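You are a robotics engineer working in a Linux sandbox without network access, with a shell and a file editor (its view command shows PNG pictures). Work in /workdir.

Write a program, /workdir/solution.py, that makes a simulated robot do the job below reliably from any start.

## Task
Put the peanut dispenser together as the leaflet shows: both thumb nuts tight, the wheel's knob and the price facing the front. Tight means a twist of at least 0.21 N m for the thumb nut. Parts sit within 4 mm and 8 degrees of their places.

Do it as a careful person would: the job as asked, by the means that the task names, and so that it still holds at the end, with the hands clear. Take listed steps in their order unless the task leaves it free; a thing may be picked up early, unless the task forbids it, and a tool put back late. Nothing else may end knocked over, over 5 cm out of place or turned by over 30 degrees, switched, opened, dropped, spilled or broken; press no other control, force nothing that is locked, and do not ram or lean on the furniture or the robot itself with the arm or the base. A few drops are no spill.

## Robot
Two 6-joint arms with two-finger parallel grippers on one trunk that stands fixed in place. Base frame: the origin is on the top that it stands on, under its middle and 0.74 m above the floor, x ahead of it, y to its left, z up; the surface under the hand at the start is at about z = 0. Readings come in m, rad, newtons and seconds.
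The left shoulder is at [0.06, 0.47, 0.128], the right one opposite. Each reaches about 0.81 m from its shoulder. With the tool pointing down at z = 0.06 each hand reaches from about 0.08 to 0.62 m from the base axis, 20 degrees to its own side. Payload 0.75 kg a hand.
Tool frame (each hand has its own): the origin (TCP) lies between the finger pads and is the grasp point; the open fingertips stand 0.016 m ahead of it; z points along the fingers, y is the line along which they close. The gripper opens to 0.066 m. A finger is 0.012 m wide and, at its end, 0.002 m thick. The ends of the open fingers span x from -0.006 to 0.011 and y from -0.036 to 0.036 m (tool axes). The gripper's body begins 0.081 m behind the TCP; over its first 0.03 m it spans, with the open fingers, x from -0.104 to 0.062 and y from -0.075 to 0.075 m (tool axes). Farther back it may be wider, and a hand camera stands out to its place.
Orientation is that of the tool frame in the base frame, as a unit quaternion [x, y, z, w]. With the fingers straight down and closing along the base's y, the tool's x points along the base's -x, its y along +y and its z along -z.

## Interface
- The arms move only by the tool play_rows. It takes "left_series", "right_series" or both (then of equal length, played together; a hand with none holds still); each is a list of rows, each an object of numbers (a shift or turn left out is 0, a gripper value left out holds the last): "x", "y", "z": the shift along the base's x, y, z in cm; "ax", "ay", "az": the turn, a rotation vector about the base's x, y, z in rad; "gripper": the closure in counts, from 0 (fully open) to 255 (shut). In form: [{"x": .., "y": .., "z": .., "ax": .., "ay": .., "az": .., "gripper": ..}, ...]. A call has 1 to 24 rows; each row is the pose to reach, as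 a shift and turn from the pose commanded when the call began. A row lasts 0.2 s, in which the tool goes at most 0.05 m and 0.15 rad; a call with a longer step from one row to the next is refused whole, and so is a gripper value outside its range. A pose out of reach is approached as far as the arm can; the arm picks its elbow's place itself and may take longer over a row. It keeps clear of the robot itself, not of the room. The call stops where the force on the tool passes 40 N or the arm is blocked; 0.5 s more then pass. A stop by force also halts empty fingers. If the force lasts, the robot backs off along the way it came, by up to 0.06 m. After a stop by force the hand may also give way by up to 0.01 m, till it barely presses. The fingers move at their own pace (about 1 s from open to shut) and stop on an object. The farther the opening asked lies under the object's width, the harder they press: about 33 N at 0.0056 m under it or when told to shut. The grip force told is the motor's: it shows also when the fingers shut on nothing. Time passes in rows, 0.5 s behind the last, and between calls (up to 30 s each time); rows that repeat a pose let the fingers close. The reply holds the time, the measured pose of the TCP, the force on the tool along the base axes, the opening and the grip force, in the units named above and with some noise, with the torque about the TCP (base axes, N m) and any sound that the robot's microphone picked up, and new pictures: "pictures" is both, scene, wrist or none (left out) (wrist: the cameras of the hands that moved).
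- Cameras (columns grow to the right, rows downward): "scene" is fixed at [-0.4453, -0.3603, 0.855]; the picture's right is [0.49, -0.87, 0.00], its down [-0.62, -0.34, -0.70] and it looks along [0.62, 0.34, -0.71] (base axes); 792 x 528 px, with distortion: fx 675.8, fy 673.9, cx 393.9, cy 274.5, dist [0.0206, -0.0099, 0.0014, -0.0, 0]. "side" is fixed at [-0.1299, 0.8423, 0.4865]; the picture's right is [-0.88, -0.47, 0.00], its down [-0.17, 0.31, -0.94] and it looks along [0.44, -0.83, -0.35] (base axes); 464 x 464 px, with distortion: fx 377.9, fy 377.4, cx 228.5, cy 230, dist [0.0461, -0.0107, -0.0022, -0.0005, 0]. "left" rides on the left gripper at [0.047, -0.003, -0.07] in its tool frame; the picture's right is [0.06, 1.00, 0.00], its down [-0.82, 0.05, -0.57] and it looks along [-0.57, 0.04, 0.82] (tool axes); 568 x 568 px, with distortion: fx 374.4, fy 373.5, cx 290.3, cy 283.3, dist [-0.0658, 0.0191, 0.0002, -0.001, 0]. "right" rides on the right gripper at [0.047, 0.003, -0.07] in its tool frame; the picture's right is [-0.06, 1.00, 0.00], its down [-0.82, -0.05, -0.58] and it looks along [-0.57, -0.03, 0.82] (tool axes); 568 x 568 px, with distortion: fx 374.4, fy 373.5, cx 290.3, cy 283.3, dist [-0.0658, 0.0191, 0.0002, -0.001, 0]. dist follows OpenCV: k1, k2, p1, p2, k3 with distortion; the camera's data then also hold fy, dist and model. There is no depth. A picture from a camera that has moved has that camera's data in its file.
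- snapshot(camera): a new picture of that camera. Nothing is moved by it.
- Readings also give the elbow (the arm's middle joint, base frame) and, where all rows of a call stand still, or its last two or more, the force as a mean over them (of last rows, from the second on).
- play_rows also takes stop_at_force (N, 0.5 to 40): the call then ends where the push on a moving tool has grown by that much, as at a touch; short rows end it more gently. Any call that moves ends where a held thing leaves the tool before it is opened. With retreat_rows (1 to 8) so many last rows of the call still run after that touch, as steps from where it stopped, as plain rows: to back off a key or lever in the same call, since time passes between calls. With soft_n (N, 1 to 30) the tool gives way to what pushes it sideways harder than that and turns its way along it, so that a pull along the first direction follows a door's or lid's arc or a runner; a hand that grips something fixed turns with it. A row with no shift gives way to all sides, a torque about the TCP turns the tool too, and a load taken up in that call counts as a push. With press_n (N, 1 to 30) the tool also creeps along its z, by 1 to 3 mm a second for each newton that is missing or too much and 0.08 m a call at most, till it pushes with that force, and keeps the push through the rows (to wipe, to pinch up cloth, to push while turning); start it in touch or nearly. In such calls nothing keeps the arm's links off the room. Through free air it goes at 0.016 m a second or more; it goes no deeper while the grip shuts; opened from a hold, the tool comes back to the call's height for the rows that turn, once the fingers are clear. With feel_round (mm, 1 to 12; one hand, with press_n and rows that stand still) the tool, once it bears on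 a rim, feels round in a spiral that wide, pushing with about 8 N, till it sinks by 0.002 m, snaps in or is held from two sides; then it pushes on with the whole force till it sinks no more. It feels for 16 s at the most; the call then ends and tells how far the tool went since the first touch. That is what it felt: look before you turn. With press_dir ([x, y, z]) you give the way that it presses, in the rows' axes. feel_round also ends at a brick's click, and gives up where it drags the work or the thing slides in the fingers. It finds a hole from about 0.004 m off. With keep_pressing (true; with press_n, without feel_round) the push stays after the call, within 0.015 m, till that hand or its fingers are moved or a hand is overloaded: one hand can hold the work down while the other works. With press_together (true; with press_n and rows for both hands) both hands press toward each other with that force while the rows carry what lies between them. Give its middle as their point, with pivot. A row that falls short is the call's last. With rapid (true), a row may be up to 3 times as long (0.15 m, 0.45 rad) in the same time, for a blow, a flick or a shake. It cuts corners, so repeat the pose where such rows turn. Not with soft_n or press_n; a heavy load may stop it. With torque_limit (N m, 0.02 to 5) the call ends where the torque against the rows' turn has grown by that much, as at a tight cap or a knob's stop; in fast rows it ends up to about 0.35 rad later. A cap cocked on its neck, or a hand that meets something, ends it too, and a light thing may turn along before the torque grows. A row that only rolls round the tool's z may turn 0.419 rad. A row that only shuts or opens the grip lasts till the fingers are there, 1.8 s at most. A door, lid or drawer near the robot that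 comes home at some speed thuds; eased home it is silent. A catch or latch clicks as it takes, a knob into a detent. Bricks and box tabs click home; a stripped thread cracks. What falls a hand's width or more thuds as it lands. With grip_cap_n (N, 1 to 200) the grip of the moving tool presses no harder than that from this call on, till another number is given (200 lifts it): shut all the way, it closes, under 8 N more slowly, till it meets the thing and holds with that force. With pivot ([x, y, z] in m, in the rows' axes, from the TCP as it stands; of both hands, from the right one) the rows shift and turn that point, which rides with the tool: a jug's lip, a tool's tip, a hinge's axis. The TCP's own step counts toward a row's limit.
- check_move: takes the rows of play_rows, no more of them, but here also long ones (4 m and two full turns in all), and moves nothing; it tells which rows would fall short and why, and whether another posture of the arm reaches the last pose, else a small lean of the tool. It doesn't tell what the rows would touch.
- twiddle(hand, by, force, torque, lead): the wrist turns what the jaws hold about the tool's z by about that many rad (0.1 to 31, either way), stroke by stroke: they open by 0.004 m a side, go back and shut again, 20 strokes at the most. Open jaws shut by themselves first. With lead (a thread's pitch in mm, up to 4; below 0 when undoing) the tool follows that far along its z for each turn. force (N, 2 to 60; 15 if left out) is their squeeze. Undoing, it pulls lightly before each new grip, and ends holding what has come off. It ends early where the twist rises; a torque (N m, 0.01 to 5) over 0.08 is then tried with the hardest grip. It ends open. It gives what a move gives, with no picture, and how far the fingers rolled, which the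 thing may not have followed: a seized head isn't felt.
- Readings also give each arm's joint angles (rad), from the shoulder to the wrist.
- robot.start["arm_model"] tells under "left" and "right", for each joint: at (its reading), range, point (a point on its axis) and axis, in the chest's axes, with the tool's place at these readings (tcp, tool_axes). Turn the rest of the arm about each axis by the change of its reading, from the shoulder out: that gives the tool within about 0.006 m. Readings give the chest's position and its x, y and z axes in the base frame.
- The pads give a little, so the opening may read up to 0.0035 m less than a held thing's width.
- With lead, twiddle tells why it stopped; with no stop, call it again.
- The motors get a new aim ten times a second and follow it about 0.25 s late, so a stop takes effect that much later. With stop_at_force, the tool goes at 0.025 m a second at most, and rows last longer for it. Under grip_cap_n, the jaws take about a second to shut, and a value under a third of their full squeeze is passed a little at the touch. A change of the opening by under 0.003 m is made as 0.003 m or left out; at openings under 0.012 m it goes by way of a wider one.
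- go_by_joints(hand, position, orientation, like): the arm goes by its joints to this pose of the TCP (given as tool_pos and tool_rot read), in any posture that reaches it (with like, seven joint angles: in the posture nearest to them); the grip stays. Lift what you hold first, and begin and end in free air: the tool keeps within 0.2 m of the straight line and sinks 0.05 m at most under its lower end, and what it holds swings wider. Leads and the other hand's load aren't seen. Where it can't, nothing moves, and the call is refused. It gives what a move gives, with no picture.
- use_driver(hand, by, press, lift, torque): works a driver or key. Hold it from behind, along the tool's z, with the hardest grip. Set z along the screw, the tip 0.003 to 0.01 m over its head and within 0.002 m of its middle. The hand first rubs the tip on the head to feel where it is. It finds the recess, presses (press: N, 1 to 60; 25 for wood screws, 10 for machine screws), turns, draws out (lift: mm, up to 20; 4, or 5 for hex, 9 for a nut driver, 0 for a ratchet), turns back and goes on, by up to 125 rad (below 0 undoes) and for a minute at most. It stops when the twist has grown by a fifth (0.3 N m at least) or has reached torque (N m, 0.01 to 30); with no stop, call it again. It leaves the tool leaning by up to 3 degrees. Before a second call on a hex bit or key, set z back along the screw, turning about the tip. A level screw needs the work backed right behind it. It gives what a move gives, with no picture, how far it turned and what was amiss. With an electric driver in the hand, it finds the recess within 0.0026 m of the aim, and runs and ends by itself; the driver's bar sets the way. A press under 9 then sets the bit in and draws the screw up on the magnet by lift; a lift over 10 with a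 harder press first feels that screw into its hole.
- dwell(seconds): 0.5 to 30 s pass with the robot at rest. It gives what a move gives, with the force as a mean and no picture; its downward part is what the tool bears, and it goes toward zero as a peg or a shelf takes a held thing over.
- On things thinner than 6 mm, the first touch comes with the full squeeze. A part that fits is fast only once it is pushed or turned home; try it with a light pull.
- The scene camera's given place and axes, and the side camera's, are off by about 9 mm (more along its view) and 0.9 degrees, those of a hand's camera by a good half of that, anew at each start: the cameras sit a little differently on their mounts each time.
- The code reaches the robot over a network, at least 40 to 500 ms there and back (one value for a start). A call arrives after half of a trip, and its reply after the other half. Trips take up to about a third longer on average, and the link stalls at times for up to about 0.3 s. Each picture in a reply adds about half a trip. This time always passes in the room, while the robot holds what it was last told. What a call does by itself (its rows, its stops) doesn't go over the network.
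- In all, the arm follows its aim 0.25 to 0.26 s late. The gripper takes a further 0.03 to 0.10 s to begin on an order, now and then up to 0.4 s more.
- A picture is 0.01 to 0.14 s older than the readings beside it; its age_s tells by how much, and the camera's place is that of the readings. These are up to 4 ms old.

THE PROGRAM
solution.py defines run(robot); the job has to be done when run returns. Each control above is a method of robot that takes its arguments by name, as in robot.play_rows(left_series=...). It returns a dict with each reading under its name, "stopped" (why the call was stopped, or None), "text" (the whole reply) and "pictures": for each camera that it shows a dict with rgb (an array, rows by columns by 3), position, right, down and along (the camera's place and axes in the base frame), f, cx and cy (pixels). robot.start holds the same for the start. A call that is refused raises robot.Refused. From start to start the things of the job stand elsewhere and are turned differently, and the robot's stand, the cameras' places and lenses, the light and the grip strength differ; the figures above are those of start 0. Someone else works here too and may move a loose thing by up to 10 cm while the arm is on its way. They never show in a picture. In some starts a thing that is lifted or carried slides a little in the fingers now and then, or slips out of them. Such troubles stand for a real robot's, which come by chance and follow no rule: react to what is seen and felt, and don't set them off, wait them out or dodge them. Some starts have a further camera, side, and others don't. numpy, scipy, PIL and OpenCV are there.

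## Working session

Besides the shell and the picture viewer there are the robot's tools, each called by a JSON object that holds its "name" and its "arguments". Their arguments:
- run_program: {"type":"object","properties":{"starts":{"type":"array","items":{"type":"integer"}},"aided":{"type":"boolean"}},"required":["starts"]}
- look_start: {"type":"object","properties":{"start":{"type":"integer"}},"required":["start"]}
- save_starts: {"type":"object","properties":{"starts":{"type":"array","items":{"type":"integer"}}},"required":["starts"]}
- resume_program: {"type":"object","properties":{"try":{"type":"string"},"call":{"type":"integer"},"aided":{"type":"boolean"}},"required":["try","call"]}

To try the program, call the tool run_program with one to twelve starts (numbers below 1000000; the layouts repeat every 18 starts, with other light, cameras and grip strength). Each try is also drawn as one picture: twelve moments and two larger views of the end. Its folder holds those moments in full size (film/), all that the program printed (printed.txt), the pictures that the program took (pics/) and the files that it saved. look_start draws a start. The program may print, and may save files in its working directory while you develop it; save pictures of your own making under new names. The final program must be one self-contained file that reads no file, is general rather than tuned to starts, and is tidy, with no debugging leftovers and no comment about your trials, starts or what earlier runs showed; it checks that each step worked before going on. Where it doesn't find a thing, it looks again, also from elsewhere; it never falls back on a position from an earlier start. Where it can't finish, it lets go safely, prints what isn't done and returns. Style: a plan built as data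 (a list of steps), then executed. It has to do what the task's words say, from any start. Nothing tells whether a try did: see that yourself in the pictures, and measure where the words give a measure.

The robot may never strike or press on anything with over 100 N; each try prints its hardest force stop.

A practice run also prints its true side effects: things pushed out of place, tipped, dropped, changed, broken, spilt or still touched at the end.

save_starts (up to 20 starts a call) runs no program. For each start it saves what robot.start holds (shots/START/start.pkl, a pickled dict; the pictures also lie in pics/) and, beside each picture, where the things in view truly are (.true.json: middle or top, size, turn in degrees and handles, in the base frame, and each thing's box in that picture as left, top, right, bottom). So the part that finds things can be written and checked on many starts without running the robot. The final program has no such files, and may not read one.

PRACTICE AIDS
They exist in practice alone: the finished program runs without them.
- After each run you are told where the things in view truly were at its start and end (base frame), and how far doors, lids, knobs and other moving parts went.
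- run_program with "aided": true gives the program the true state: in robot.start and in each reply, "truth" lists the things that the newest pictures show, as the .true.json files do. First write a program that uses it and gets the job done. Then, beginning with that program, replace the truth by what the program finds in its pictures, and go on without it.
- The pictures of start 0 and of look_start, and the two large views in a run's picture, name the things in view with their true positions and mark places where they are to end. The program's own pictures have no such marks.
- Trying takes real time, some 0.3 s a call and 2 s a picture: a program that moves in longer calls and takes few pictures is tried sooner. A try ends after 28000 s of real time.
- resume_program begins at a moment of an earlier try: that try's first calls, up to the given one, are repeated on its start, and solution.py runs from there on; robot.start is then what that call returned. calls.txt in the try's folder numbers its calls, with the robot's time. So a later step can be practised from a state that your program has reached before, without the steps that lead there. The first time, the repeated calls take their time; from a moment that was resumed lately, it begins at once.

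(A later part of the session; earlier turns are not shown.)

```bash
cd /workdir && cat src/10_geometry* src/20_shapes* 
```

```text
"""Assembles the peanut dispenser with two soft arms and their hand cameras.

Every part is known as a small solid model whose edges are fitted to the pictures. Looks at the
dispenser's foot calibrate the arms; looks at the part in the fingers guide each insertion.
Lengths are in mm and angles in rad. A pose is a 4 x 4 matrix, and a twist is a small shift
followed by a rotation vector, both in the pose's own axes.
"""
from dataclasses import dataclass
from itertools import islice, product

import cv2
import numpy as np
from scipy.spatial import ConvexHull
from scipy.spatial.transform import Rotation

DEG = np.pi / 180
RANDOM = np.random.default_rng(0)
norm = np.linalg.norm


class Trouble(Exception):
    """Something did not work out; the text says what."""


class Stop(Trouble):
    """A move was cut short."""


# ---------------------------------------------------------------- poses

def rot(vector):
    return cv2.Rodrigues(np.asarray(vector, float))[0]


def rotvec(matrix):
    return Rotation.from_matrix(matrix[:3, :3]).as_rotvec()


def pose(place=(0, 0, 0), axes=None):
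    result = np.eye(4)
    result[:3, 3] = place
    if axes is not None:
        result[:3, :3] = axes
    return result


def turn(x=0, y=0, z=0):
    return pose(axes=rot((x, y, z)))


def flat(x=0, y=0, z=0, yaw=0):
    return pose((x, y, z), rot((0, 0, yaw)))


def inv(frame):
    return pose(-frame[:3, :3].T @ frame[:3, 3], frame[:3, :3].T)


def apply(frame, points):
    return np.asarray(points) @ frame[:3, :3].T + frame[:3, 3]


def twist(vector):
    return pose(vector[:3], rot(vector[3:]))


def untwist(frame):
    return np.r_[frame[:3, 3], rotvec(frame)]


def raised(frame, height):
    return pose((0, 0, height)) @ frame


def heading(frame):
    return np.arctan2(frame[1, 0], frame[0, 0])


def lean(frame):
    return np.arccos(np.clip(frame[2, 2], -1, 1))


def level(frame):
    """The pose without its height and its lean."""
    return flat(*frame[:2, 3], 0, heading(frame))


def wrap(angle, period=2 * np.pi):
    return (angle + period / 2) % period - period / 2


def blend(start, end, share):
    axes = rot(rotvec(end @ inv(start)) * share) @ start[:3, :3]
    return pose(start[:3, 3] + (end[:3, 3] - start[:3, 3]) * share, axes)


def spread(shift, degrees, about=np.eye(4)):
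    """Covariance of a twist whose shifts and turns are independent in the frame `about`."""
    sigma = np.r_[np.broadcast_to(shift, 3), np.broadcast_to(degrees, 3) * DEG]
    carry = np.zeros((6, 6))
    carry[:3, :3] = carry[3:, 3:] = about[:3, :3]
    carry[:3, 3:] = np.cross(about[:3, 3], about[:3, :3].T).T
    return carry @ np.diag(sigma ** 2) @ carry.T


# ---------------------------------------------------------------- solid models

def box(xs, ys, zs):
    return np.array(list(product(xs, ys, zs)), float)


def rect(a, b, z):
    return np.array([(a, b, z), (-a, b, z), (-a, -b, z), (a, -b, z)], float)


def ring(radius, z, x=0, y=0):
    angles = np.arange(24) * np.pi / 12
    return np.c_[x + radius * np.cos(angles), y + radius * np.sin(angles), np.full(24, z)]


def rod(radius, bottom, top, x=0, y=0):
    return np.r_[ring(radius, bottom, x, y), ring(radius, top, x, y)]


def sides(*loops):
    """The four walls that lie between these rectangles."""
    return [np.concatenate([loop[[i, i - 1]] for loop in loops]) for i in range(4)]


def walls(a, b, bottom, top, thick):
    return sides(*(rect(a - t, b - t, z) for t in (0, thick) for z in (bottom, top)))


def rounded(corners, radius):
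    steps = np.arange(4) * np.pi / 6
    octant = np.array([(np.cos(u) * np.cos(v), np.sin(u) * np.cos(v), np.sin(v))
                       for v in steps[:3] for u in steps] + [(0, 0, 1)])
    middle = corners.mean(0)
    return np.concatenate([c + np.sign(c - middle) * radius * (octant - 1) for c in corners])


def along(a, b, step):
    """Points on the line from a to b, each followed by the line's direction."""
    count = max(1, int(norm(b - a) / step))
    shares = (np.arange(count)[:, None] + 0.5) / count
    return np.c_[a + (b - a) * shares, np.tile((b - a) / norm(b - a), (count, 1))]


class Shape:
    """A union of convex solids, with the edges and drawn outlines that a camera can see on it."""

    def __init__(self, solids, outlines=(), step=1.5):
        self.solids, self.planes = solids, []
        rows = []
        for corners in solids:
            hull = ConvexHull(corners)
            faces = hull.equations
            self.planes.append(faces[np.unique(faces.round(4) + 0.0, axis=0, return_index=True)[1]])
            for f, k in np.ndindex(hull.neighbors.shape):
                g = hull.neighbors[f, k]
                if g > f and faces[f, :3] @ faces[g, :3] < 0.9995:
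                    line = along(*corners[np.delete(hull.simplices[f], k)], step)
                    rows.append(np.c_[line, np.tile(np.r_[faces[f, :3], faces[g, :3]], (len(line), 1))])
        rows = np.concatenate(rows)
        rows = [rows[self.is_edge(*np.split(rows, 4, axis=1))]]
        for loop in outlines:
            for a, b in zip(loop, np.roll(loop, 1, axis=0)):
                rows.append(np.pad(along(a, b, step), ((0, 0), (0, 6))))
        self.points, self.tangents, self.side_a, self.side_b = np.split(np.concatenate(rows), 4, axis=1)
        self.smooth = (self.side_a * self.side_b).sum(1) > 0.83
        self.low, self.high = np.concatenate(solids).min(0), np.concatenate(solids).max(0)
        self.middle = (self.low + self.high) / 2
        self.cloud = self.points[np.unique(self.points // 14, axis=0, return_index=True)[1]]

    def distance(self, points):
        """A close lower bound on how far the points are from the shape."""
        bounds = [np.maximum((points @ planes[:, :3].T + planes[:, 3]).max(1),
                             norm(points - points.clip(solid.min(0), solid.max(0)), axis=1))
                  for solid, planes in zip(self.solids, self.planes)]
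        return np.min(bounds, axis=0)

    def inside(self, points):
        return np.any([(points @ p[:, :3].T + p[:, 3]).max(1) < 1e-6 for p in self.planes], axis=0)

    def is_edge(self, points, tangents, side_a, side_b):
        """Tells the edges of the union from the seams between its solids."""
        out = (side_a + side_b) / norm(side_a + side_b, axis=1, keepdims=True)
        across = np.cross(tangents, out)
        filled = sum(self.inside(points + 0.2 * (np.cos(a) * out + np.sin(a) * across)).astype(int)
                     for a in (np.arange(12) + 0.27) * np.pi / 6)
        smooth = (side_a * side_b).sum(1) > 0.83
        return np.where(smooth, ~self.inside(points + 0.2 * out), (filled != 6) & (filled < 11))

    def hides(self, points, eye, margin=-0.05):
        """Which of the points have a solid between them and the eye."""
        hidden = np.zeros(len(points), bool)
        for planes in self.planes:
            near = points @ planes[:, :3].T + planes[:, 3] - margin
            far = planes[:, :3] @ eye + planes[:, 3] - margin
            cross = near / np.where(near == far, 1e-9, near - far)
            enter = np.where(near > 0, np.where(far > 0, 2, cross), 0).max(1)
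            leave = np.where((near <= 0) & (far > 0), cross, 1).min(1)
            hidden |= enter < leave
        return hidden

    def edges(self, eye):
        """The edge points that are seen from the eye, and their tangents."""
        sight = eye - self.points
        grazing = (sight * self.side_a).sum(1) * (sight * self.side_b).sum(1) < 0
        index = np.flatnonzero(~self.smooth | grazing)
        lifted = self.points[index] + 0.3 * sight[index] / norm(sight[index], axis=1, keepdims=True)
        index = index[~self.hides(lifted, eye)]
        return self.points[index], self.tangents[index]


BOTH = (-1, 1)


def foot_shape():
    solids = [rounded(box((-100, 100), (-70, 70), (2, 14)), 3.5)]
    for s in BOTH:
        solids += [rod(9, 14, 88, 70 * s, 10), rod(3.9, 88, 106.7, 70 * s, 10),
                   box((51 * s, 53.8 * s), (-22.8, 42.8), (14, 18.5))]
        solids += [box((20 * s, 51 * s), (10 + 30 * t, 10 + 32.8 * t), (14, 18.5)) for t in BOTH]
    return Shape(solids + [wall + (-62, -54, 0) for wall in walls(35.8, 8.8, 14, 25.4, 5.1)])


def dish_shape():
    rim = sides(*(rect(a, b, z) for a, b in ((50, 29), (47.1, 23.6)) for z in (0, 18)))
    dividers = [box((23.6 * s, 27.1 * s), (-23.6, 23.6), (4, 18)) for s in BOTH]
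    return Shape(rim + dividers + [box((-47.1, 47.1), (-23.6, 23.6), (0, 4))])


def bridge_shape():
    arms = [box((29.9 * s, 85 * s), (-14.9, 14.9), (0, 8)) for s in BOTH]
    return Shape(walls(29.9, 29.9, 0, 8, 5.3) + arms, [ring(4.7, 8, 70 * s) for s in BOTH])


def spout_shape():
    funnel = sides(rect(24, 24, 27), rect(21.7, 21.7, 27), rect(16.3, 16.3, 0), rect(13.5, 13.5, 0))
    return Shape(walls(28, 28, 26, 42, 3.3) + walls(25, 25, 26, 29, 3.3) + funnel)


def housing_shape():
    solids = [box((28 * s, 24.8 * s), (-28, 28), (8.5, 50)) for s in BOTH]
    solids += [box((-24.8, 24.8), (28 * s, 24.8 * s), (8.5, 30)) for s in BOTH]
    cheek = ((24.8, 30), (4.9, 30), (4.9, 46), (8, 50), (24.8, 50))
    solids += [np.array([(x * s, y * t, z) for x, z in cheek for y in (24.8, 28)]) for s in BOTH for t in BOTH]
    return Shape(solids + walls(24.9, 24.9, 0, 8.5, 3.9))


def wheel_shape():
    """The axle runs along y, with the knob at its negative end."""
    rounds = [rod(14.3, -47.3, -38.3), rod(4, -38.3, 31.4), rod(7, -22.3, 22.3)]
    vanes = [apply(turn(y=k * 60 * DEG), box((-19, 19), (-19.2, 19.2), (-1.5, 1.5))) for k in range(3)]
    return Shape([solid + (0, 0, 17.2) for solid in [apply(turn(x=-90 * DEG), r) for r in rounds] + vanes])


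def hopper_shape():
    profile = ((60, 108), (60, 48.2), (24, 8))
    faces = [np.array([(x * u, y * s, z) for x, z in profile for u in BOTH for y in (25, 28)]) for s in BOTH]
    ends = [np.array([((x - t) * s, y, z) for x, z in profile[k:k + 2] for t in (0, 3) for y in (-25, 25)])
            for s in BOTH for k in (0, 1)]
    labels = [np.array([(x, 28 * s, z) for x, z in ((-40, 63.7), (40, 63.7), (40, 91.4), (-40, 91.4))]) for s in BOTH]
    return Shape(faces + ends + walls(24, 25, 0, 8, 3.5), labels)


def lid_shape():
    return Shape([rounded(box((-61, 61), (-29, 29), (8, 12)), 1.2), box((-56, 56), (-24, 24), (0, 8)),
                  rod(7.5, 12, 21.5), rod(11.4, 21.5, 33.2)])


def board_shape():
    rests = [box((41 * s, 51 * s), (-52, 8), (6, 18)) for s in BOTH]
    return Shape([box((-100, 100), (-62.5, 62.5), (0, 6)), box((-40, 40), (38, 57), (6, 18))] + rests)


def leaflet_shape():
    panel = apply(pose((125, -96.5, 0), rot((60 * DEG, 0, 0))), rect(50, 35, 0) + (0, 51, 0))
    return Shape([np.r_[rect(210, 96, 0), box((-210, 210), (57, 60), [265])]], [panel], step=4)


SHAPES = {
    "foot": foot_shape(),
    "dish": dish_shape(),
    "cup": Shape([np.r_[ring(21, 2), ring(22.5, 40)]], [ring(21.5, 40)]),
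    "bridge": bridge_shape(),
    "nut": Shape([rod(14.8, 4, 15)], [ring(4.1, 15)]),
    "spout": spout_shape(),
    "housing": housing_shape(),
    "wheel": wheel_shape(),
    "hopper": hopper_shape(),
    "lid": lid_shape(),
    "plate": Shape([rounded(box((-30, 30), (-3, 3), (0, 42)), 1.5)]),
    "board": board_shape(),
    "case": Shape([box((-100, 100), (-75, 75), (0, 130))], [rect(100, 24, 130)], step=4),
    "leaflet": leaflet_shape(),
    "unseen": Shape([box((-100, 800), (-700, 700), (-200, 270))], step=100),
    "arm base": Shape([rod(104, 0, 22), rod(66, 22, 160), box((-210, -60), (-50, 50), (0, 50))], step=4),
    "arm's berth": Shape([rod(132, 0, 45), rod(92, 45, 200)], step=20),
    "mast": Shape([rod(51, 0, 42), rod(38, 42, 85), np.r_[ring(26, 70), ring(30, 600, -150)]], step=4),
}


class Fingers:
    """The two fingers in the tool frame at a given opening: their outline and the view they block."""

    OUTLINE = np.array([[(-2, 0, 16), (-17, 4.2, -26)], [(-2, 0, 16), (7.8, 0, 16)], [(7.8, 2, 16), (16.6, 19.8, -26)]])
    BODY = np.array([(-2, 0, 16), (7.8, 0, 16), (7.8, 2, 16), (-2, 2, 16), (-27, 7, -54), (-22, 28, -54),
                     (30, 5.6, -42), (20, 26.5, -42), (34, 7, -54), (33, 29, -50), (33, 7, -62), (33, 29, -62)])

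    def __init__(self, opening):
        self.opening = opening
        self.middle = np.array([3, 0, 10.0])

    def side(self, points, sign):
        return (points + (0, self.opening / 2, 0)) * (1, sign, 1)

    def edges(self, eye):
        lines = np.concatenate([along(*self.side(ends, s), 1.2)[1:] for s in BOTH for ends in self.OUTLINE])
        return lines[:, :3], lines[:, 3:]

    def bodies(self):
        return [self.side(self.BODY, s) for s in BOTH]
```

```bash
cd /workdir && cat src/40_arm* src/50_plan*
```

```text
# ---------------------------------------------------------------- the arms

UPPER_ARM, ELBOW_BEND, FOREARM, HAND = np.hypot(300, 60), np.arctan2(60, 300), 300.0, 199.7
REACH = UPPER_ARM + FOREARM - 9
LOWEST = np.array([-2.9, -1.5, 0.45, -1.5, 0.3, -2.98])
HIGHEST = np.array([2.9, 1.17, 2.85, 1.5, 2.13, 2.98])
DOWN = pose(axes=np.diag([-1.0, 1, -1]))
OPEN = 66.0
PINCH = np.array([2.5, 0, 10])
PARKED = np.array([0, -0.5, 1.75, 0, 1.8, 0])
SLACK = np.array([0.004, 0.008, 0.005, 0.005, 0.005, 0.009])
CALIBRATION_SIGMA = np.r_[np.full(6, 1.7 * DEG), np.array([0.1, 0.2, 0.6, 0.6]) * DEG, [0.8] * 3, [0.4 * DEG] * 3]


def hand_spheres(opening):
    """Spheres (x, y, z, radius) in the tool frame that cover the hand; the first 24 are its fingers."""
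    finger = [(0, 1.5, 14, 2), (6, 1.5, 14, 2), (-1, 3, 8, 3.5), (7, 3, 8, 3.5), (-3, 5.5, 0, 5.5), (8, 5.5, 0, 5.5),
              (-5, 8.5, -12, 8), (11, 8.5, -12, 8), (-9, 13, -30, 12), (14, 13, -30, 12),
              (-13, 18, -53, 16), (18, 18, -53, 16)]
    spheres = [(x, s * (y + opening / 2), z, r) for s in BOTH for x, y, z, r in finger]
    spheres += [(x, y, -96, 18) for x in (-13, 13) for y in range(-66, 67, 22)]
    spheres += [(50, 0, -78, 18), (-55, 0, -130, 25)] + [(-82, y, -128, 29) for y in (-8, 8)]
    return np.array(spheres + [(0, 0, z, 40) for z in (-125, -160, -200)], float)


class Arm:
    """One arm: its kinematics, its errors as learnt from pictures, and its moves.

    Joint angles are those of the motors. `tool` and `joints_for` go between them and the true pose,
    by the `errors` of the joints and by a `trim` that holds only where the hand is at work.
    """

    def __init__(self, robot, side):
        self.robot, self.side = robot, side
        start = robot.start
        self.shoulder = (np.array(start["arm_model"][side]["point"][1]) + start["chest position"]) * 1000
        self.errors, self.trim = np.zeros(len(CALIBRATION_SIGMA)), pose()
        self.read(start)
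        self.aim, self.anchored = self.joints.copy(), False
        self.bias, self.slack = np.zeros(6), SLACK.copy()
        self.stated_mount = inv(self.forward(self.joints)) @ Picture(start["pictures"][side], self).stated
        self.mount = None
        self.load = self.hold = None

    def read(self, reply):
        self.reply = reply
        self.opening = reply[self.side + "_width"] * 1000
        axes = Rotation.from_quat(reply[self.side + "_tool_rot"]).as_matrix()
        self.joints = self.inverse(pose(np.array(reply[self.side + "_tool_pos"]) * 1000, axes))

    # Kinematics

    def links(self, q):
        """Poses of the upper arm, the forearm at the elbow, the wrist and the tool."""
        upper = pose(self.shoulder, rot((0, 0, q[0])) @ rot((0, q[1], 0)))
        fore = upper @ pose((60, 0, 300), rot((0, q[2], 0)))
        wrist = fore @ pose((0, 0, FOREARM), rot((0, 0, q[3])) @ rot((0, q[4], 0)))
        return upper, fore, wrist, wrist @ flat(z=HAND, yaw=q[5])

    def forward(self, q):
        return self.links(q)[3]

    def inverse(self, frame):
        wrist = frame[:3, 3] - frame[:3, 2] * HAND - self.shoulder
        span = np.clip(norm(wrist), 50, UPPER_ARM + FOREARM - 0.01)
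        waist, slope = np.arctan2(wrist[1], wrist[0]), np.arctan2(norm(wrist[:2]), wrist[2])
        upper = slope - np.arccos((UPPER_ARM ** 2 + span ** 2 - FOREARM ** 2) / (2 * UPPER_ARM * span)) - ELBOW_BEND
        fore = slope + np.arccos((FOREARM ** 2 + span ** 2 - UPPER_ARM ** 2) / (2 * FOREARM * span))
        rest = (rot((0, 0, waist)) @ rot((0, fore, 0))).T @ frame[:3, :3]
        return np.array([waist, upper, fore - upper, np.arctan2(rest[1, 2], rest[0, 2]), lean(rest),
                         np.arctan2(rest[2, 1], -rest[2, 0])])

    @staticmethod
    def bend(q, errors):
        """How far the joints truly stand from their motors: a zero offset, and sag under gravity."""
        pitch, weight = q[1] + q[2], 0.63
        forearm_roll = weight * np.sin(pitch) * np.sin(q[4]) * -np.sin(q[3])
        wrist = weight * (np.sin(pitch) * np.cos(q[4]) * np.cos(q[3]) + np.cos(pitch) * np.sin(q[4]))
        elbow = 3.4 * np.sin(pitch)
        torques = np.array([6.2 * np.sin(q[1] + ELBOW_BEND) + elbow, elbow, forearm_roll, wrist])
        return errors[:6] + np.r_[0, errors[6:10] * torques, 0]

    def tool(self, q=None, errors=None):
        q = self.joints if q is None else q
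        errors = self.errors if errors is None else errors
        return self.trim @ self.forward(q + self.bend(q, errors)) @ twist(errors[10:])

    def joints_for(self, frame):
        q = self.inverse(inv(self.trim) @ frame @ inv(twist(self.errors[10:])))
        return q - self.bend(q, self.errors)

    def ease(self, frame):
        """How far the pose lies within the arm's limits, in rad; below zero it is out of reach."""
        if norm(frame[:3, 3] - frame[:3, 2] * HAND - self.shoulder) > REACH:
            return -1.0
        q = self.joints_for(frame)
        return min((q - LOWEST).min(), (HIGHEST - q).min())

    def spheres(self, frame, opening, whole=True):
        """Spheres in the base frame that cover the hand at this pose, and with `whole` the forearm."""
        hand = hand_spheres(min(opening, OPEN))
        hand[:, :3] = apply(frame, hand[:, :3])
        if not whole:
            return hand
        fore = self.links(self.inverse(frame))[1]
        return np.r_[hand, np.c_[apply(fore, box([0], [0], range(0, 300, 45))), np.full(7, 42)]]

    # Moves

    def play(self, aims, pace=1.0, rest=0, closure=None, **options):
        """Commands the joint angles in turn; `pace` is the share of the top speed."""
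        path = [self.aim]
        for aim in aims:
            frames = [self.forward(q) for q in np.linspace(path[-1], aim, 7)]
            steps = [untwist(inv(a) @ b) for a, b in zip(frames, frames[1:])]
            count = int(6 * max(max(norm(step[:3]) / 44, norm(step[3:]) / 0.13) for step in steps) / pace) + 1
            path += list(np.linspace(path[-1], aim, count + 1)[1:])
        path = path[1:] + [path[-1]] * rest
        while path:
            batch, path = path[:24], path[24:]
            start, rows = self.forward(self.aim), []
            for end in map(self.forward, batch):
                values = np.r_[(end - start)[:3, 3] / 10, rotvec(end @ inv(start))]
                rows.append(dict(zip(("x", "y", "z", "ax", "ay", "az"), values.tolist())))
                if closure is not None:
                    rows[-1]["gripper"] = closure
            before = self.joints  #dev
            self.read(self.robot.play_rows(**{self.side + "_series": rows}, **options))
            record(self, before, batch)  #dev
            self.aim = batch[-1].copy()
            if self.reply["stopped"] or "out of reach" in self.reply["text"]:
                self.aim, self.anchored = self.joints.copy(), False
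                notes = [line for line in self.reply["text"].splitlines() if "out of reach" in line]
                raise Stop(f"the {self.side} arm stopped: {self.reply['stopped'] or notes[0]}")

    def anchor(self, q):
        """Commands a pose near the present one outright, since rows only count from the last command."""
        frame = self.forward(q)
        self.read(self.robot.go_by_joints(hand=self.side, position=(frame[:3, 3] / 1000).tolist(),
                                          orientation=Rotation.from_matrix(frame[:3, :3]).as_quat().tolist(),
                                          like=self.reply[self.side + "_joint angles"]))
        dbg("anchor", (q - self.joints) * 1000, self.reply["text"].splitlines()[0])  #dev
        self.aim, self.anchored = q.copy(), True

    def relax(self):
        """Takes the push out of all joints."""
        self.play([self.joints + self.bias], rest=1)

    def grip(self, opening):
        closure = int(np.clip(round(255 * (1 - opening / OPEN)), 0, 255))
        self.play([self.aim], rest=3, closure=closure)

    def nudge(self, steps):
        """Moves each joint by its step, making up for its friction; those without a step are left alone."""
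        ways = np.sign(steps)
        taut = np.where(ways, self.joints + self.bias + ways * self.slack, self.aim)
        self.play([taut, taut + ways * np.maximum(abs(steps), 0.0012)], 0.4, rest=1)
        self.learn_friction(ways)

    def learn_friction(self, ways):
        """Notes how far each joint that was driven one way or the other stayed behind its aim."""
        surprise = (self.aim - self.joints - self.bias - ways * self.slack) * abs(ways)
        slack = np.clip(self.slack + 0.4 * ways * surprise, 0.3 * SLACK, 3 * SLACK)
        self.bias = np.clip(self.bias + surprise - ways * (slack - self.slack), -0.03, 0.03)
        self.slack = slack

    def steps_to(self, goal, point, tolerance, span=30, tilt=0.016):
        """The joint steps that take `point` of the tool to where the goal has it, less those too small to matter.

        The wrist sticks and jumps, so it is left alone within `tilt`, and the other joints make up for it.
        A turn about the vertical counts by how far it moves something `span` away.
        """
        def miss(q):
            frame = self.tool(q)
            return np.r_[apply(goal, point) - apply(frame, point), span * rotvec(goal @ inv(frame))[2]]

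        wanted, free = self.joints_for(goal), [0, 1, 2, 5]
        wanted[3:5] = np.where(abs(wanted - self.joints)[3:5] > tilt, wanted[3:5], self.joints[3:5])
        levers = np.array([miss(wanted) - miss(wanted + 1e-4 * unit) for unit in np.eye(6)[free]]).T / 1e-4
        wanted[free] += np.linalg.solve(levers, miss(wanted))
        steps = wanted - self.joints
        sideways = norm(levers - np.outer(levers[:, 1], levers[2] / levers[2, 1]), axis=0)
        self.residue = sideways * steps[free]  #dev
        steps[[0, 2, 5]] *= (sideways * abs(steps[free]) > tolerance)[[0, 2, 3]]
        return steps

    def height(self, point):
        return apply(self.tool(), point)[2]

    def radius(self, point):
        """How far the point sinks for each rad of the shoulder."""
        return norm((apply(self.tool(), point) - self.shoulder)[:2])

    def glide(self, goal, point=np.zeros(3)):
        self.nudge(self.steps_to(goal, point, 0.5))

    def poise(self, goal, point, tolerance, lift, span=30, tries=30):
        """Comes to rest where a swing of the shoulder alone, by `lift` downward, will reach the goal.

        One joint alone moves the hand truly, whereas several together make it wander by a millimetre.
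        """
        for _ in range(tries):
            steps = self.steps_to(goal, point, tolerance, span)
            steps[1] -= lift / self.radius(point)
            above = self.height(point) - apply(goal, point)[2] - lift
            dbg("      poise", self.residue, above, steps * 1000, self.bias * 1000, self.slack * 1000)  #dev
            if abs(above) < 2 and abs(steps[1]) * self.radius(point) < 2.5:
                steps[1] = 0
            if not steps.any():
                return True
            self.nudge(steps)
        return False

    def lower(self, goal, point, swing=False, stride=3.5, leeway=np.inf):
        """Lowers `point` to the goal with a push of a few newtons at most, and tells how much is left.

        With `swing` the shoulder alone does it, and gives up if the point strays by more than `leeway`.
        """
        friction, target, stalls, extra = (self.bias, self.slack), apply(goal, point), 0, 0
        left = self.height(point) - target[2]
        while left > 0.5 and stalls < 5 and extra < 3:
            if swing:
                steps = np.eye(6)[1] * min(left, stride) / self.radius(point)
            else:
                steps = self.steps_to(raised(goal, max(0, left - stride)), point, 0.4, tilt=0.025)
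            steps[1] = max(0, steps[1]) + extra * 0.003
            self.nudge(steps)
            self.bias, self.slack = friction
            before, left = left, self.height(point) - target[2]
            extra = extra + 1 if before - left < 0.3 * min(before, stride) else 0
            stalls += extra > 0
            dbg("      lower", left, (target - apply(self.tool(), point))[:2], steps * 1000, self.reply[self.side + "_contact_force"])  #dev
            if norm((apply(self.tool(), point) - target)[:2]) > leeway:
                break
        return left

    def rise(self, *heights):
        """Goes straight up, by these heights in turn, as far as the arm can."""
        here = self.tool()
        for height in heights:
            if self.ease(raised(here, height)) > -0.03:
                self.glide(raised(here, height), PINCH)

    def look(self):
        """A new picture of the hand's camera. The first ones also tell where the camera sits on the hand."""
        for _ in range(4):
            picture = Picture(self.robot.snapshot(camera=self.side)["pictures"][self.side], self)
            if self.mount is None:
                found = fit_fingers(picture, inv(self.stated_mount), self.opening)
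                self.mount = inv(found.frame) if found.score > 0.75 else None
            if self.mount is not None:
                for body in Fingers(self.opening).bodies():
                    picture.cover(picture.blocked, apply(inv(self.mount), body))
                return picture
        raise Trouble(f"the {self.side} camera does not show the fingers clearly")


# ---------------------------------------------------------------- the plan

@dataclass(frozen=True)
class Hold:
    """A way to pinch a part: where, across which width, and along which headings the fingers close."""
    point: tuple
    width: float
    headings: tuple = (0, 180)
    tilts: tuple = (0, -10, 10, -20, 20, -30, 30, -40, 40)
    cost: float = 0.0


ALL_ROUND = tuple(range(0, 360, 30))
HOLDS = {
    "dish": [Hold((0, 0, 12), 58)],
    "cup": [Hold((0, 0, 30), 45, ALL_ROUND)],
    "bridge": [Hold((0, 0, 5), 60)],
    "nut": [Hold((0, 0, 11), 30, ALL_ROUND, (0, -10, 10, -20, 20))],
    "spout": [Hold((0, 0, 36), 56, (0, 90, 180, 270))],
    "housing": [Hold((0, 0, 34), 56, (90, 270)), Hold((0, 0, 23), 56, cost=0.3)],
    "wheel": [Hold((0, -43.2, 17.2), 28.6, (90, 270))],
    "hopper": [Hold((0, 0, 92), 56)],
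    "lid": [Hold((0, 0, 27), 22.8, ALL_ROUND)],
    "plate": [Hold((0, 0, 32), 6), Hold((0, 0, 32), 60, (90, 270), cost=0.5)],
}
SYMMETRY = {"case": 2, "dish": 2, "cup": 12, "bridge": 2, "nut": 12, "spout": 4, "housing": 2, "hopper": 2, "lid": 2}


@dataclass
class Step:
    """One step of the leaflet. `seat` is the part's place in the frame of the foot, whose front is -y.

    The part enters its `host` at `depth` over the seat; from `snug` over it there is under `play` to either side.
    """
    text: str
    name: str
    seat: tuple
    host: str
    depth: float
    snug: float
    play: float
    torque: float = 0.0

    @property
    def kind(self):
        return self.name.split()[-1]


PLAN = [
    Step("set the dish between the foot's brackets", "dish", (0, 10, 14), "foot", 4.5, 4.5, 0.8),
    Step("stand the cup in the dish", "cup", (0, 10, 18), "dish", 14, 13, 1.2),
    Step("lay the bridge on the posts", "bridge", (0, 10, 88), "foot", 20, 18.5, 0.8),
    Step("tighten the left thumb nut", "left nut", (-70, 10, 96), "foot", 12.5, 12, 0.8, torque=0.21),
    Step("tighten the right thumb nut", "right nut", (70, 10, 96), "foot", 12.5, 12, 0.8, torque=0.21),
    Step("hang the spout in the bridge", "spout", (0, 10, 70), "bridge", 26, 4, 1.5),
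    Step("set the housing in the spout", "housing", (0, 10, 104), "spout", 8, 8, 0.8),
    Step("lay the wheel in the notches, knob to the front", "wheel", (0, 10, 120.8), "housing", 35, 19, 1.0),
    Step("set the hopper in the housing", "hopper", (0, 10, 146), "housing", 8, 8, 0.8),
    Step("put the lid on the hopper", "lid", (0, 10, 246), "hopper", 8, 8, 0.8),
    Step("stand the price plate in its slot, price to the front", "plate", (-62, -54, 14), "foot", 11.4, 11, 0.8),
]
```

```bash
cd /workdir && cat src/80_job*
```

```text
# ---------------------------------------------------------------- the job

OVERVIEWS = {"left": [(110, 210), (290, 210), (460, 210), (290, 0)],
             "right": [(110, 0), (290, 0), (460, -20), (440, -220), (110, -210), (320, -420)]}
FURTHER_OVERVIEWS = {"left": [(250, 400), (460, 0), (110, 0)], "right": [(290, -210), (110, -420), (480, -440)]}
FOOT_VIEWS = [(25, -75), (45, 0), (25, 75), (0, 165), (5, 0)]
INVENTORY = ["board", "bridge", "plate", "case", "leaflet", "lid", "housing", "dish", "spout", "hopper", "wheel",
             "cup", "nut", "nut"]
ON_THE_TABLE = [spread((shift, shift, 1.5), (0.5, 0.5, degrees)) for shift, degrees in ((3, 3), (10, 10))]
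IN_THE_FINGERS = [((1.5, 0.4, 1.5), (0.6, 3, 0.6)), ((5, 0.4, 5), (0.6, 10, 0.6))]
SEEN = 0.45
KEEP_OUTS = ("unseen", "arm's berth")
PITCH, ROLL_FRICTION = 1.25, 0.06


class Misses:
    """Where an opening may be, given the offsets from the aim at which a part did not go in."""

    OFFSETS = box(np.linspace(-2.5, 2.5, 21), np.linspace(-2.5, 2.5, 21), [0])

    def __init__(self, play):
        self.play = play
        self.odds = np.exp(-norm(self.OFFSETS, axis=1) / 0.45)

    def chance(self, offset, blur):
        return (0.5 + 0.5 * np.tanh((self.play - abs(self.OFFSETS - offset)[:, :2]) / blur)).prod(1)

    def add(self, offset):
        self.odds *= 1 - 0.85 * self.chance(offset, 0.3)

    def best(self):
        return max(self.OFFSETS, key=lambda offset: self.odds @ self.chance(offset, 0.5))


class Job:
    def __init__(self, robot):
        self.robot = robot
        self.arms = [Arm(robot, side) for side in ("left", "right")]
        self.bench = Bench(self.arms)
        self.foot = None
        self.loose = []
        self.built = {}
        self.last_seen = {}
        self.troubled = None

    def others(self, *things):
        return [thing for thing in self.bench.things if thing not in things and thing.kind not in KEEP_OUTS]

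    # Getting to know the bench

    def view(self, arm, spot, distance, slant=0, side=0):
        """A list with a picture of the spot, or an empty one if the arm cannot get a view of it."""
        for joints in self.bench.viewpoints(arm, np.array(spot, float), distance, slant, side):
            self.bench.travel(arm, joints)
            return [arm.look()]
        return []

    def overviews(self, spots):
        return [picture for arm in self.arms for x, y in spots[arm.side] for picture in self.view(arm, (x, y, 0), 440)]

    def find_foot(self, pictures):
        """Starts the calibration from the overviews, in which each arm is still some degrees off."""
        calibration = None
        for arm in self.arms:
            own = [picture for picture in pictures if picture.arm is arm]
            for picture in sorted(own, key=lambda p: -(colours(p)["green"] & (p.blocked == 0)).sum()):
                score, frame = search("foot", [picture], [], None, (8, 8, 15), (3, 3, 4))
                if score > 0.5:
                    calibration = calibration or Calibration(self.arms, Thing("foot", frame))
                    seen = sight(picture, SHAPES["foot"], frame, spread((8, 8, 15), (3, 3, 4)))
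                    if calibration.add(picture, inv(picture.frame) @ seen.frame):
                        break
            else:
                return None
            for other in best_views(own, SHAPES["foot"], calibration.foot.frame):
                if other is not picture:
                    calibration.add(other)
        return calibration

    def locate(self, kind, pictures):
        """Adds a thing of this kind to the bench if the pictures show one."""
        known = [thing for thing in self.others() if thing.kind != "board" or kind not in RESTING_HEIGHT]
        score, frame = search(kind, pictures, known)
        dbg("found", kind, score, None if frame is None else np.r_[frame[:2, 3], heading(frame) / DEG])  #dev
        if score < 0.45:
            return None
        self.bench.things.append(Thing(kind, frame))
        return self.bench.things[-1]

    def survey(self):
        """Calibrates the arms on the foot and finds everything on the table."""
        unseen = Thing("unseen", pose())
        self.bench.things.append(unseen)
        for arm in self.arms:
            arm.play([np.r_[arm.joints[0], PARKED[1:]], PARKED], 0.8, closure=0)
            arm.anchor(PARKED)
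        pictures = self.overviews(OVERVIEWS)
        calibration = self.find_foot(pictures)
        if calibration is None:
            pictures += self.overviews(FURTHER_OVERVIEWS)
            calibration = self.find_foot(pictures)
        if calibration is None:
            raise Trouble("the dispenser's foot is not to be seen")
        self.foot = self.built["foot"] = calibration.foot
        self.bench.things.append(self.foot)
        leaflet = self.locate("leaflet", pictures)
        if leaflet:
            unseen.frame = flat(z=-150)
        for arm in self.arms[::-1]:
            for slant, side in FOOT_VIEWS:
                for picture in self.view(arm, self.foot.frame[:3, 3] + (0, 0, 20), 250, slant, side):
                    calibration.add(picture)
        dbg("foot", self.foot.frame[:2, 3], heading(self.foot.frame) / DEG, "errors", calibration.state)  #dev
        if leaflet:
            self.bench.things.remove(leaflet)
        missing = [kind for kind in INVENTORY if not self.locate(kind, pictures)]
        if missing:
            pictures += self.overviews(FURTHER_OVERVIEWS)
            missing = [kind for kind in missing if not self.locate(kind, pictures)]
        self.bench.things.remove(unseen)
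        self.loose = [thing for thing in self.bench.things if thing.kind in HOLDS]
        for plate in (thing for thing in self.loose if thing.kind == "plate"):
            self.face_price_forward(plate, pictures)

    @staticmethod
    def face_price_forward(plate, pictures):
        """Turns the plate's model so that its -y face is the printed one."""
        contrast = {-1: [], 1: []}
        for picture, side in product(pictures, BOTH):
            to_camera = inv(picture.frame) @ plate.frame
            eye = inv(to_camera)[:3, 3]
            pixels = picture.project(apply(to_camera, box(np.arange(-22, 23), [3 * side], np.arange(14, 36))))
            if side * eye[1] > 0.3 * norm(eye) and picture.shows(pixels).all():
                greens = picture.rgb[(*pixels.round().astype(int).T[::-1], 1)]
                contrast[side].append(np.percentile(greens, 8) / np.percentile(greens, 80))
        dbg("plate", contrast)  #dev
        front, back = (np.median(contrast[side] or 0.75) for side in BOTH)
        if back < front:
            plate.frame = plate.frame @ flat(yaw=np.pi)

    # Keeping track

    def seat(self, step):
        """Where the step's part belongs, given where its host stands."""
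        host_seat = next((flat(*other.seat) for other in PLAN if other.name == step.host), pose())
        return self.built[step.host].frame @ inv(host_seat) @ flat(*step.seat)

    def track(self, picture, spot, screens=()):
        """Follows the dispenser, which slides easily, and trims the arm to agree with the picture at the spot."""
        foot = self.foot.frame
        group = Group([(thing.shape, inv(foot) @ thing.frame) for thing in self.built.values()])
        doubts = [spread(1.2, 0.3, inv(foot) @ pose(spot)) + spread((shift, shift, 0), (0, 0, degrees))
                  for shift, degrees in ((0, 0), (5, 2), (14, 6))]
        seen = sight_widely(picture, group, foot, doubts, screens)
        change = seen.frame @ inv(foot)
        dbg("   track", seen.score, seen.count, mmdeg(pose(-spot) @ change @ pose(spot)))  #dev
        if seen.score < SEEN:
            raise Trouble("the dispenser is not where it was")
        slide = flat(*apply(change, spot)[:2], 0, heading(change)) @ flat(*-spot[:2])
        for thing in self.built.values():
            thing.frame = slide @ thing.frame
        picture.arm.trim = slide @ inv(change) @ picture.arm.trim

    def watch(self, arm, thing):
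        """Brings a loose thing's pose up to date from where the hand is."""
        picture = arm.look()
        seen = sight_widely(picture, thing.shape, thing.frame, ON_THE_TABLE, self.others(thing))
        note("take", picture, [(thing.kind, seen.frame)], seen.score, mmdeg(inv(thing.frame) @ seen.frame))  #dev
        if seen.score < SEEN:
            self.lose(thing)
            raise Trouble(f"the {thing.kind} is not where it was")
        thing.frame = seen.frame

    def watch_load(self, picture):
        """Brings the held part's pose in the fingers up to date, and gives the part as it is in the room."""
        arm, load = picture.arm, picture.arm.load
        doubts = [spread(*doubt, inv(load.frame) @ pose(PINCH)) for doubt in IN_THE_FINGERS]
        seen = sight_widely(picture, load.shape, arm.tool() @ load.frame, doubts)
        dbg("   in hand", seen.score, seen.count, mmdeg(pose(-PINCH) @ inv(arm.tool()) @ seen.frame @ inv(load.frame) @ pose(PINCH)))  #dev
        if seen.score > SEEN - 0.05:
            load.frame = inv(arm.tool()) @ seen.frame
        return Thing(load.kind, arm.tool() @ load.frame)

    def lose(self, thing):
        for things in (self.bench.things, self.loose):
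            if thing in things:
                things.remove(thing)
        self.last_seen[thing.kind] = thing.frame[:3, 3] * (1, 1, 0)

    def seek(self, kind):
        """Looks for a part that has gone, first round its last place and then all over the table."""
        unseen, spot, pictures = Thing("unseen", flat(z=-150)), self.last_seen.get(kind, np.array([250, 0, 0])), []
        arm = min(self.arms, key=lambda a: norm(a.shoulder - spot))
        self.bench.things.append(unseen)
        try:
            for spots in (None, OVERVIEWS, FURTHER_OVERVIEWS):
                if spots:
                    pictures += self.overviews(spots)
                else:
                    pictures += [view for side in (0, 90, -90) for view in self.view(arm, spot, 380, 5, side)]
                thing = self.locate(kind, pictures)
                if thing:
                    self.loose.append(thing)
                    return thing
        finally:
            self.bench.things.remove(unseen)
        raise Trouble(f"the {kind} is not to be seen")

    # Taking and leaving

    def fetch(self, step):
        """Takes the step's part so that it can go to its seat, if need be after putting it down on the way."""
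        for legs_left in (2, 1, 0):
            options = []
            for thing in [thing for thing in self.loose if thing.kind == step.kind] or [self.seek(step.kind)]:
                picks = self.bench.grasps(thing, thing.frame)
                places = self.bench.grasps(thing, self.seat(step), step.depth + 25, PARTING, care=2)
                cost, pick, place = best_pair(picks, places)
                options.append((cost, thing, pick, place, None))
                if legs_left and picks and places and cost > 1:
                    cost, pick, place, frame = self.bench.stopover(thing, picks, places)
                    options.append((cost + 0.4, thing, pick, place, frame))
            cost, thing, pick, place, stopover = min(options, key=lambda option: option[0])
            if cost == np.inf:
                break
            dbg("FETCH", step.name, pick.arm.side, "tilt", float(np.arcsin(pick.grip[2, 0]) / DEG), [round(o[0], 2) for o in options], None if stopover is None else stopover[:2, 3])  #dev
            self.take(thing, pick)
            pick.arm.load.frame = pick.arm.load.frame @ pick.grip @ inv(place.grip)
            if stopover is None:
                return pick.arm
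            self.set_down(pick.arm, stopover)
        raise Trouble(f"no arm can take the {step.kind} to its place")

    def take(self, thing, grasp):
        arm = grasp.arm
        self.bench.travel(arm, arm.joints_for(raised(thing.frame @ grasp.grip, 65)))
        self.watch(arm, thing)
        arm.grip(grasp.hold.width + TAKING)
        above = thing.top - apply(thing.frame @ grasp.grip, PINCH)[2] + 9
        arm.poise(raised(thing.frame @ grasp.grip, above), PINCH, 0.8, 3, tries=8)
        self.watch(arm, thing)
        goal = thing.frame @ grasp.grip
        arm.poise(raised(goal, above), PINCH, 0.8, 3, tries=8)
        if arm.lower(raised(goal, 4), PINCH, stride=6) > 3:
            raise Trouble(f"the fingers do not get round the {thing.kind}")
        arm.poise(goal, PINCH, 0.6, 3, tries=6)
        arm.lower(goal, PINCH, swing=True)
        offset = (inv(arm.tool()) @ goal)[:3, 3] * (1, 0, 1)
        arm.grip(0)
        dbg("gripped", arm.opening, arm.reply[arm.side + "_grip_force"], offset)  #dev
        if abs(arm.opening + 1.5 - grasp.hold.width) > 4:
            raise Trouble(f"the fingers missed the {thing.kind}")
        self.lose(thing)
        arm.load, arm.hold = Thing(thing.kind, pose(offset) @ inv(grasp.grip)), grasp.hold
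        arm.rise(12, 45)

    def release(self, arm):
        """Opens the fingers, draws the hand off and gives the part that it has left."""
        arm.relax()
        thing = Thing(arm.load.kind, arm.tool() @ arm.load.frame)
        arm.grip(arm.hold.width + PARTING)
        arm.load = None
        self.bench.things.append(thing)
        self.loose.append(thing)
        arm.rise(10, 25, 65)
        arm.grip(OPEN)
        return thing

    def set_down(self, arm, frame):
        self.bench.travel(arm, arm.joints_for(raised(frame @ inv(arm.load.frame), 35)))
        self.watch_load(arm.look())
        goal, point = frame @ inv(arm.load.frame), arm.load.frame[:3, 3]
        arm.poise(raised(goal, 6), point, 2, 3, tries=4)
        arm.lower(raised(goal, -3), point)
        thing = self.release(arm)
        thing.frame = level(thing.frame)
        self.watch(arm, thing)

    def clear_hands(self):
        """After a mishap: puts down what is still held, notes what has slipped out, and lifts the hands clear."""
        for arm in self.arms:
            if arm.load and arm.opening < arm.hold.width - 4.5:
                self.lose(Thing(arm.load.kind, arm.tool() @ arm.load.frame))
                arm.load = None
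            if abs(arm.aim - PARKED).max() > 0.05:
                arm.relax()
                if not arm.load:
                    arm.grip(OPEN)
                arm.rise(12, 30, 50)
            if arm.load:
                load = apply(arm.load.frame, arm.load.shape.cloud[arm.load.shape.cloud[:, 2] > 6])
                for frame in self.bench.free_places(arm.load.kind, arm.tool()[:3, 3]):
                    tools = [raised(frame @ inv(arm.load.frame), z) for z in (0, 35, 65)]
                    if min(map(arm.ease, tools)) > 0.05 and self.bench.room(arm, tools, OPEN, load) > 0.5:
                        self.set_down(arm, frame)
                        break

    # Putting in

    def aim(self, arm, step):
        """Looks at the held part and the dispenser. Gives the seat, and the part as it is in the room."""
        picture = arm.look()
        self.track(picture, self.seat(step)[:3, 3] + (0, 0, step.snug), [self.watch_load(picture)])
        carried, host = Thing(step.kind, arm.tool() @ arm.load.frame), self.built[step.host]
        if host is not self.foot:
            seen = sight(picture, host.shape, host.frame, spread((0.5, 0.5, 0.1), (0.05, 0.05, 0.4)),
                         self.others(host) + [carried])
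            dbg("   host", seen.score, seen.count, mmdeg(inv(host.frame) @ seen.frame))  #dev
            if seen.score > 0.55 and seen.count > 80:
                host.frame = host.frame @ level(inv(host.frame) @ seen.frame)
        note("aim", picture, [(carried.kind, carried.frame)] + [(t.kind, t.frame) for t in self.built.values()], mmdeg(inv(self.seat(step)) @ carried.frame))  #dev
        return self.seat(step), carried

    def insert(self, step, arm):
        def goal(height, offset=(0, 0, 0)):
            return seat @ pose(offset) @ flat(z=height) @ inv(arm.load.frame)

        seat, span, misses = self.seat(step), max(20, arm.load.shape.high[0]), Misses(step.play)
        self.bench.travel(arm, arm.joints_for(goal(step.depth + 25)))
        for height in [step.depth + 2] + [step.depth] * (step.snug < step.depth - 2):
            seat, point = self.aim(arm, step)[0], arm.load.frame[:3, 3]
            if self.bench.clearance(arm, Thing(step.kind, seat), inv(arm.load.frame), arm.opening, []) < -1.5:
                raise Trouble(f"the {step.kind} has shifted too far in the fingers")
            arm.poise(goal(height), point, 0.8, 4, span, tries=8)
        arm.lower(goal(step.snug + 5), point)
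        for _ in range(16):
            seat, point, offset = self.aim(arm, step)[0], arm.load.frame[:3, 3], misses.best()
            arm.poise(goal(step.snug, offset), point, step.play / 2, 3, span, tries=14)
            left = arm.lower(goal(step.snug - 3.5, offset), point, swing=True, leeway=step.play + 0.8)
            reached = apply(inv(seat) @ arm.tool(), point)
            dbg("ATTEMPT", step.name, offset[:2], reached, left, "q2", arm.joints[2])  #dev
            if left < 1.5:
                arm.lower(goal(6 if step.torque else -0.5, offset), point)
                seat, carried = self.aim(arm, step)
                if misfit(carried, seat)[1] < max(2, step.snug - 2.5):
                    return self.inspect(step, arm, self.release(arm))
            misses.add(reached)
        raise Trouble(f"the {step.kind} does not go in")

    def inspect(self, step, arm, thing):
        """Counts the part as built in if the camera shows it in its seat."""
        picture = arm.look()
        self.track(picture, self.seat(step)[:3, 3], [thing])
        seat = self.seat(step)
        doubts = [spread((1, 1, 7 if step.torque else 1.5), 1.5), spread(5, 6)]
        seen = sight_widely(picture, thing.shape, raised(seat, 7 * bool(step.torque)), doubts, self.others(thing))
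        thing.frame = seen.frame
        aside, high = misfit(thing, seat)
        note("placed", picture, [(thing.kind, seen.frame)], seen.score, aside, high, mmdeg(inv(seat) @ seen.frame))  #dev
        if seen.score < SEEN - 0.05:
            self.lose(thing)
            raise Trouble(f"the {step.kind} is not in its seat")
        if aside > step.play + 2 or high > (step.snug - 1.5 if step.torque else 2.5):
            raise Trouble(f"the {step.kind} does not sit right")
        thing.frame = raised(seat @ level(inv(seat) @ seen.frame), high * bool(step.torque))
        self.loose.remove(thing)
        self.built[step.name] = thing

    # Screwing

    def tighten(self, step):
        """Screws the nut down, a turn at a time, till the wrist's motor tells that it is tight."""
        nut, point, roll = self.built[step.name], np.array([0, 0, 10.0]), np.eye(6)[5]

        def over(arm, height):
            q = arm.joints_for(flat(*nut.frame[:3, 3] + (0, 0, 10 + height)) @ DOWN @ pose(-point))
            return np.r_[q[:5], LOWEST[5] + 0.05]

        arm = max(self.arms, key=lambda a: over(a, 0)[2])
        self.bench.travel(arm, over(arm, 30))
        arm.grip(HOLDS["nut"][0].width + PARTING)
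        for stroke in range(22):
            gap = self.watch_nut(arm, step)
            arm.poise(arm.tool(over(arm, 0)), point, 0.6, 0, 5, tries=8)
            if stroke == 0:
                continue
            arm.grip(0)
            if arm.opening < 24:
                raise Trouble("the fingers missed the nut")
            twist_ = self.stroke(arm, point)
            dbg("STROKE", gap, twist_, arm.opening, arm.joints[5], apply(arm.tool(), point) - nut.frame[:3, 3], "q2", arm.joints[2])  #dev
            arm.relax()
            arm.grip(HOLDS["nut"][0].width + PARTING)
            if twist_ > step.torque + 0.03 and gap < PITCH + 1:
                nut.frame = raised(nut.frame, -gap)
                return arm.rise(10, 25, 65), arm.grip(OPEN)
            arm.rise(3)
            arm.play([np.r_[arm.aim[:5], LOWEST[5] + 0.05]], rest=1)
        raise Trouble("the nut does not get tight")

    def watch_nut(self, arm, step):
        """Brings the nut's pose up to date, and tells how far it is over its seat."""
        picture, nut = arm.look(), self.built[step.name]
        self.track(picture, nut.frame[:3, 3])
        seen = sight_widely(picture, nut.shape, nut.frame, [spread(1, 0.3), spread(4, 0.3)], self.others(nut))
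        note("stroke", picture, [("nut", seen.frame)] + [(t.kind, t.frame) for t in self.built.values() if t is not nut], seen.score, seen.frame[:3, 3] - self.seat(step)[:3, 3])  #dev
        if seen.score < SEEN - 0.05:
            self.lose(self.built.pop(step.name))
            raise Trouble("the nut has come off its stud")
        nut.frame = flat(*seen.frame[:3, 3])
        return nut.frame[2, 3] - self.seat(step)[2, 3]

    @staticmethod
    def stroke(arm, point):
        """Rolls the gripped nut on, pressing it down lightly. Gives the twist reached, if it met a stop."""
        roll, sink = np.eye(6)[5], np.eye(6)[1] / arm.radius(point)
        arm.play([arm.joints + arm.bias + sink * (1.5 + arm.slack[1] * arm.radius(point))])
        try:
            for end in (-0.2, HIGHEST[5] - 0.5):
                arm.play([arm.aim + roll * (end - arm.aim[5]) + sink * PITCH / 2], torque_limit=0.15)
            return 0.0
        except Stop as stop:
            if "torque" not in str(stop):
                raise
        arm.play([arm.joints + arm.bias + roll * 0.02])
        twists = [0.0]
        while len(twists) < 11 and np.mean(twists[-2:]) < 0.33:
            arm.play([arm.aim + roll * 0.04], rest=2)
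            twists.append(abs(arm.reply[arm.side + "_ft_torque"][2]) - ROLL_FRICTION)
        dbg("   twists", np.array(twists))  #dev
        return max(np.convolve(twists, [0.5, 0.5]))

    # The steps

    def do(self, step):
        for _ in range(6):
            try:
                self.clear_hands() if self.troubled else None
                self.troubled = False
                if step.name not in self.built:
                    self.insert(step, self.fetch(step))
                if step.torque:
                    self.tighten(step)
                return
            except Trouble as trouble:
                self.troubled = trouble
                print(f"While trying to {step.text}: {trouble}.")
                dbg("TROUBLE", trouble)  #dev
        raise self.troubled


def run(robot):
    job = Job(robot)
    job.survey()
    for step in PLAN:
        job.do(step)
```

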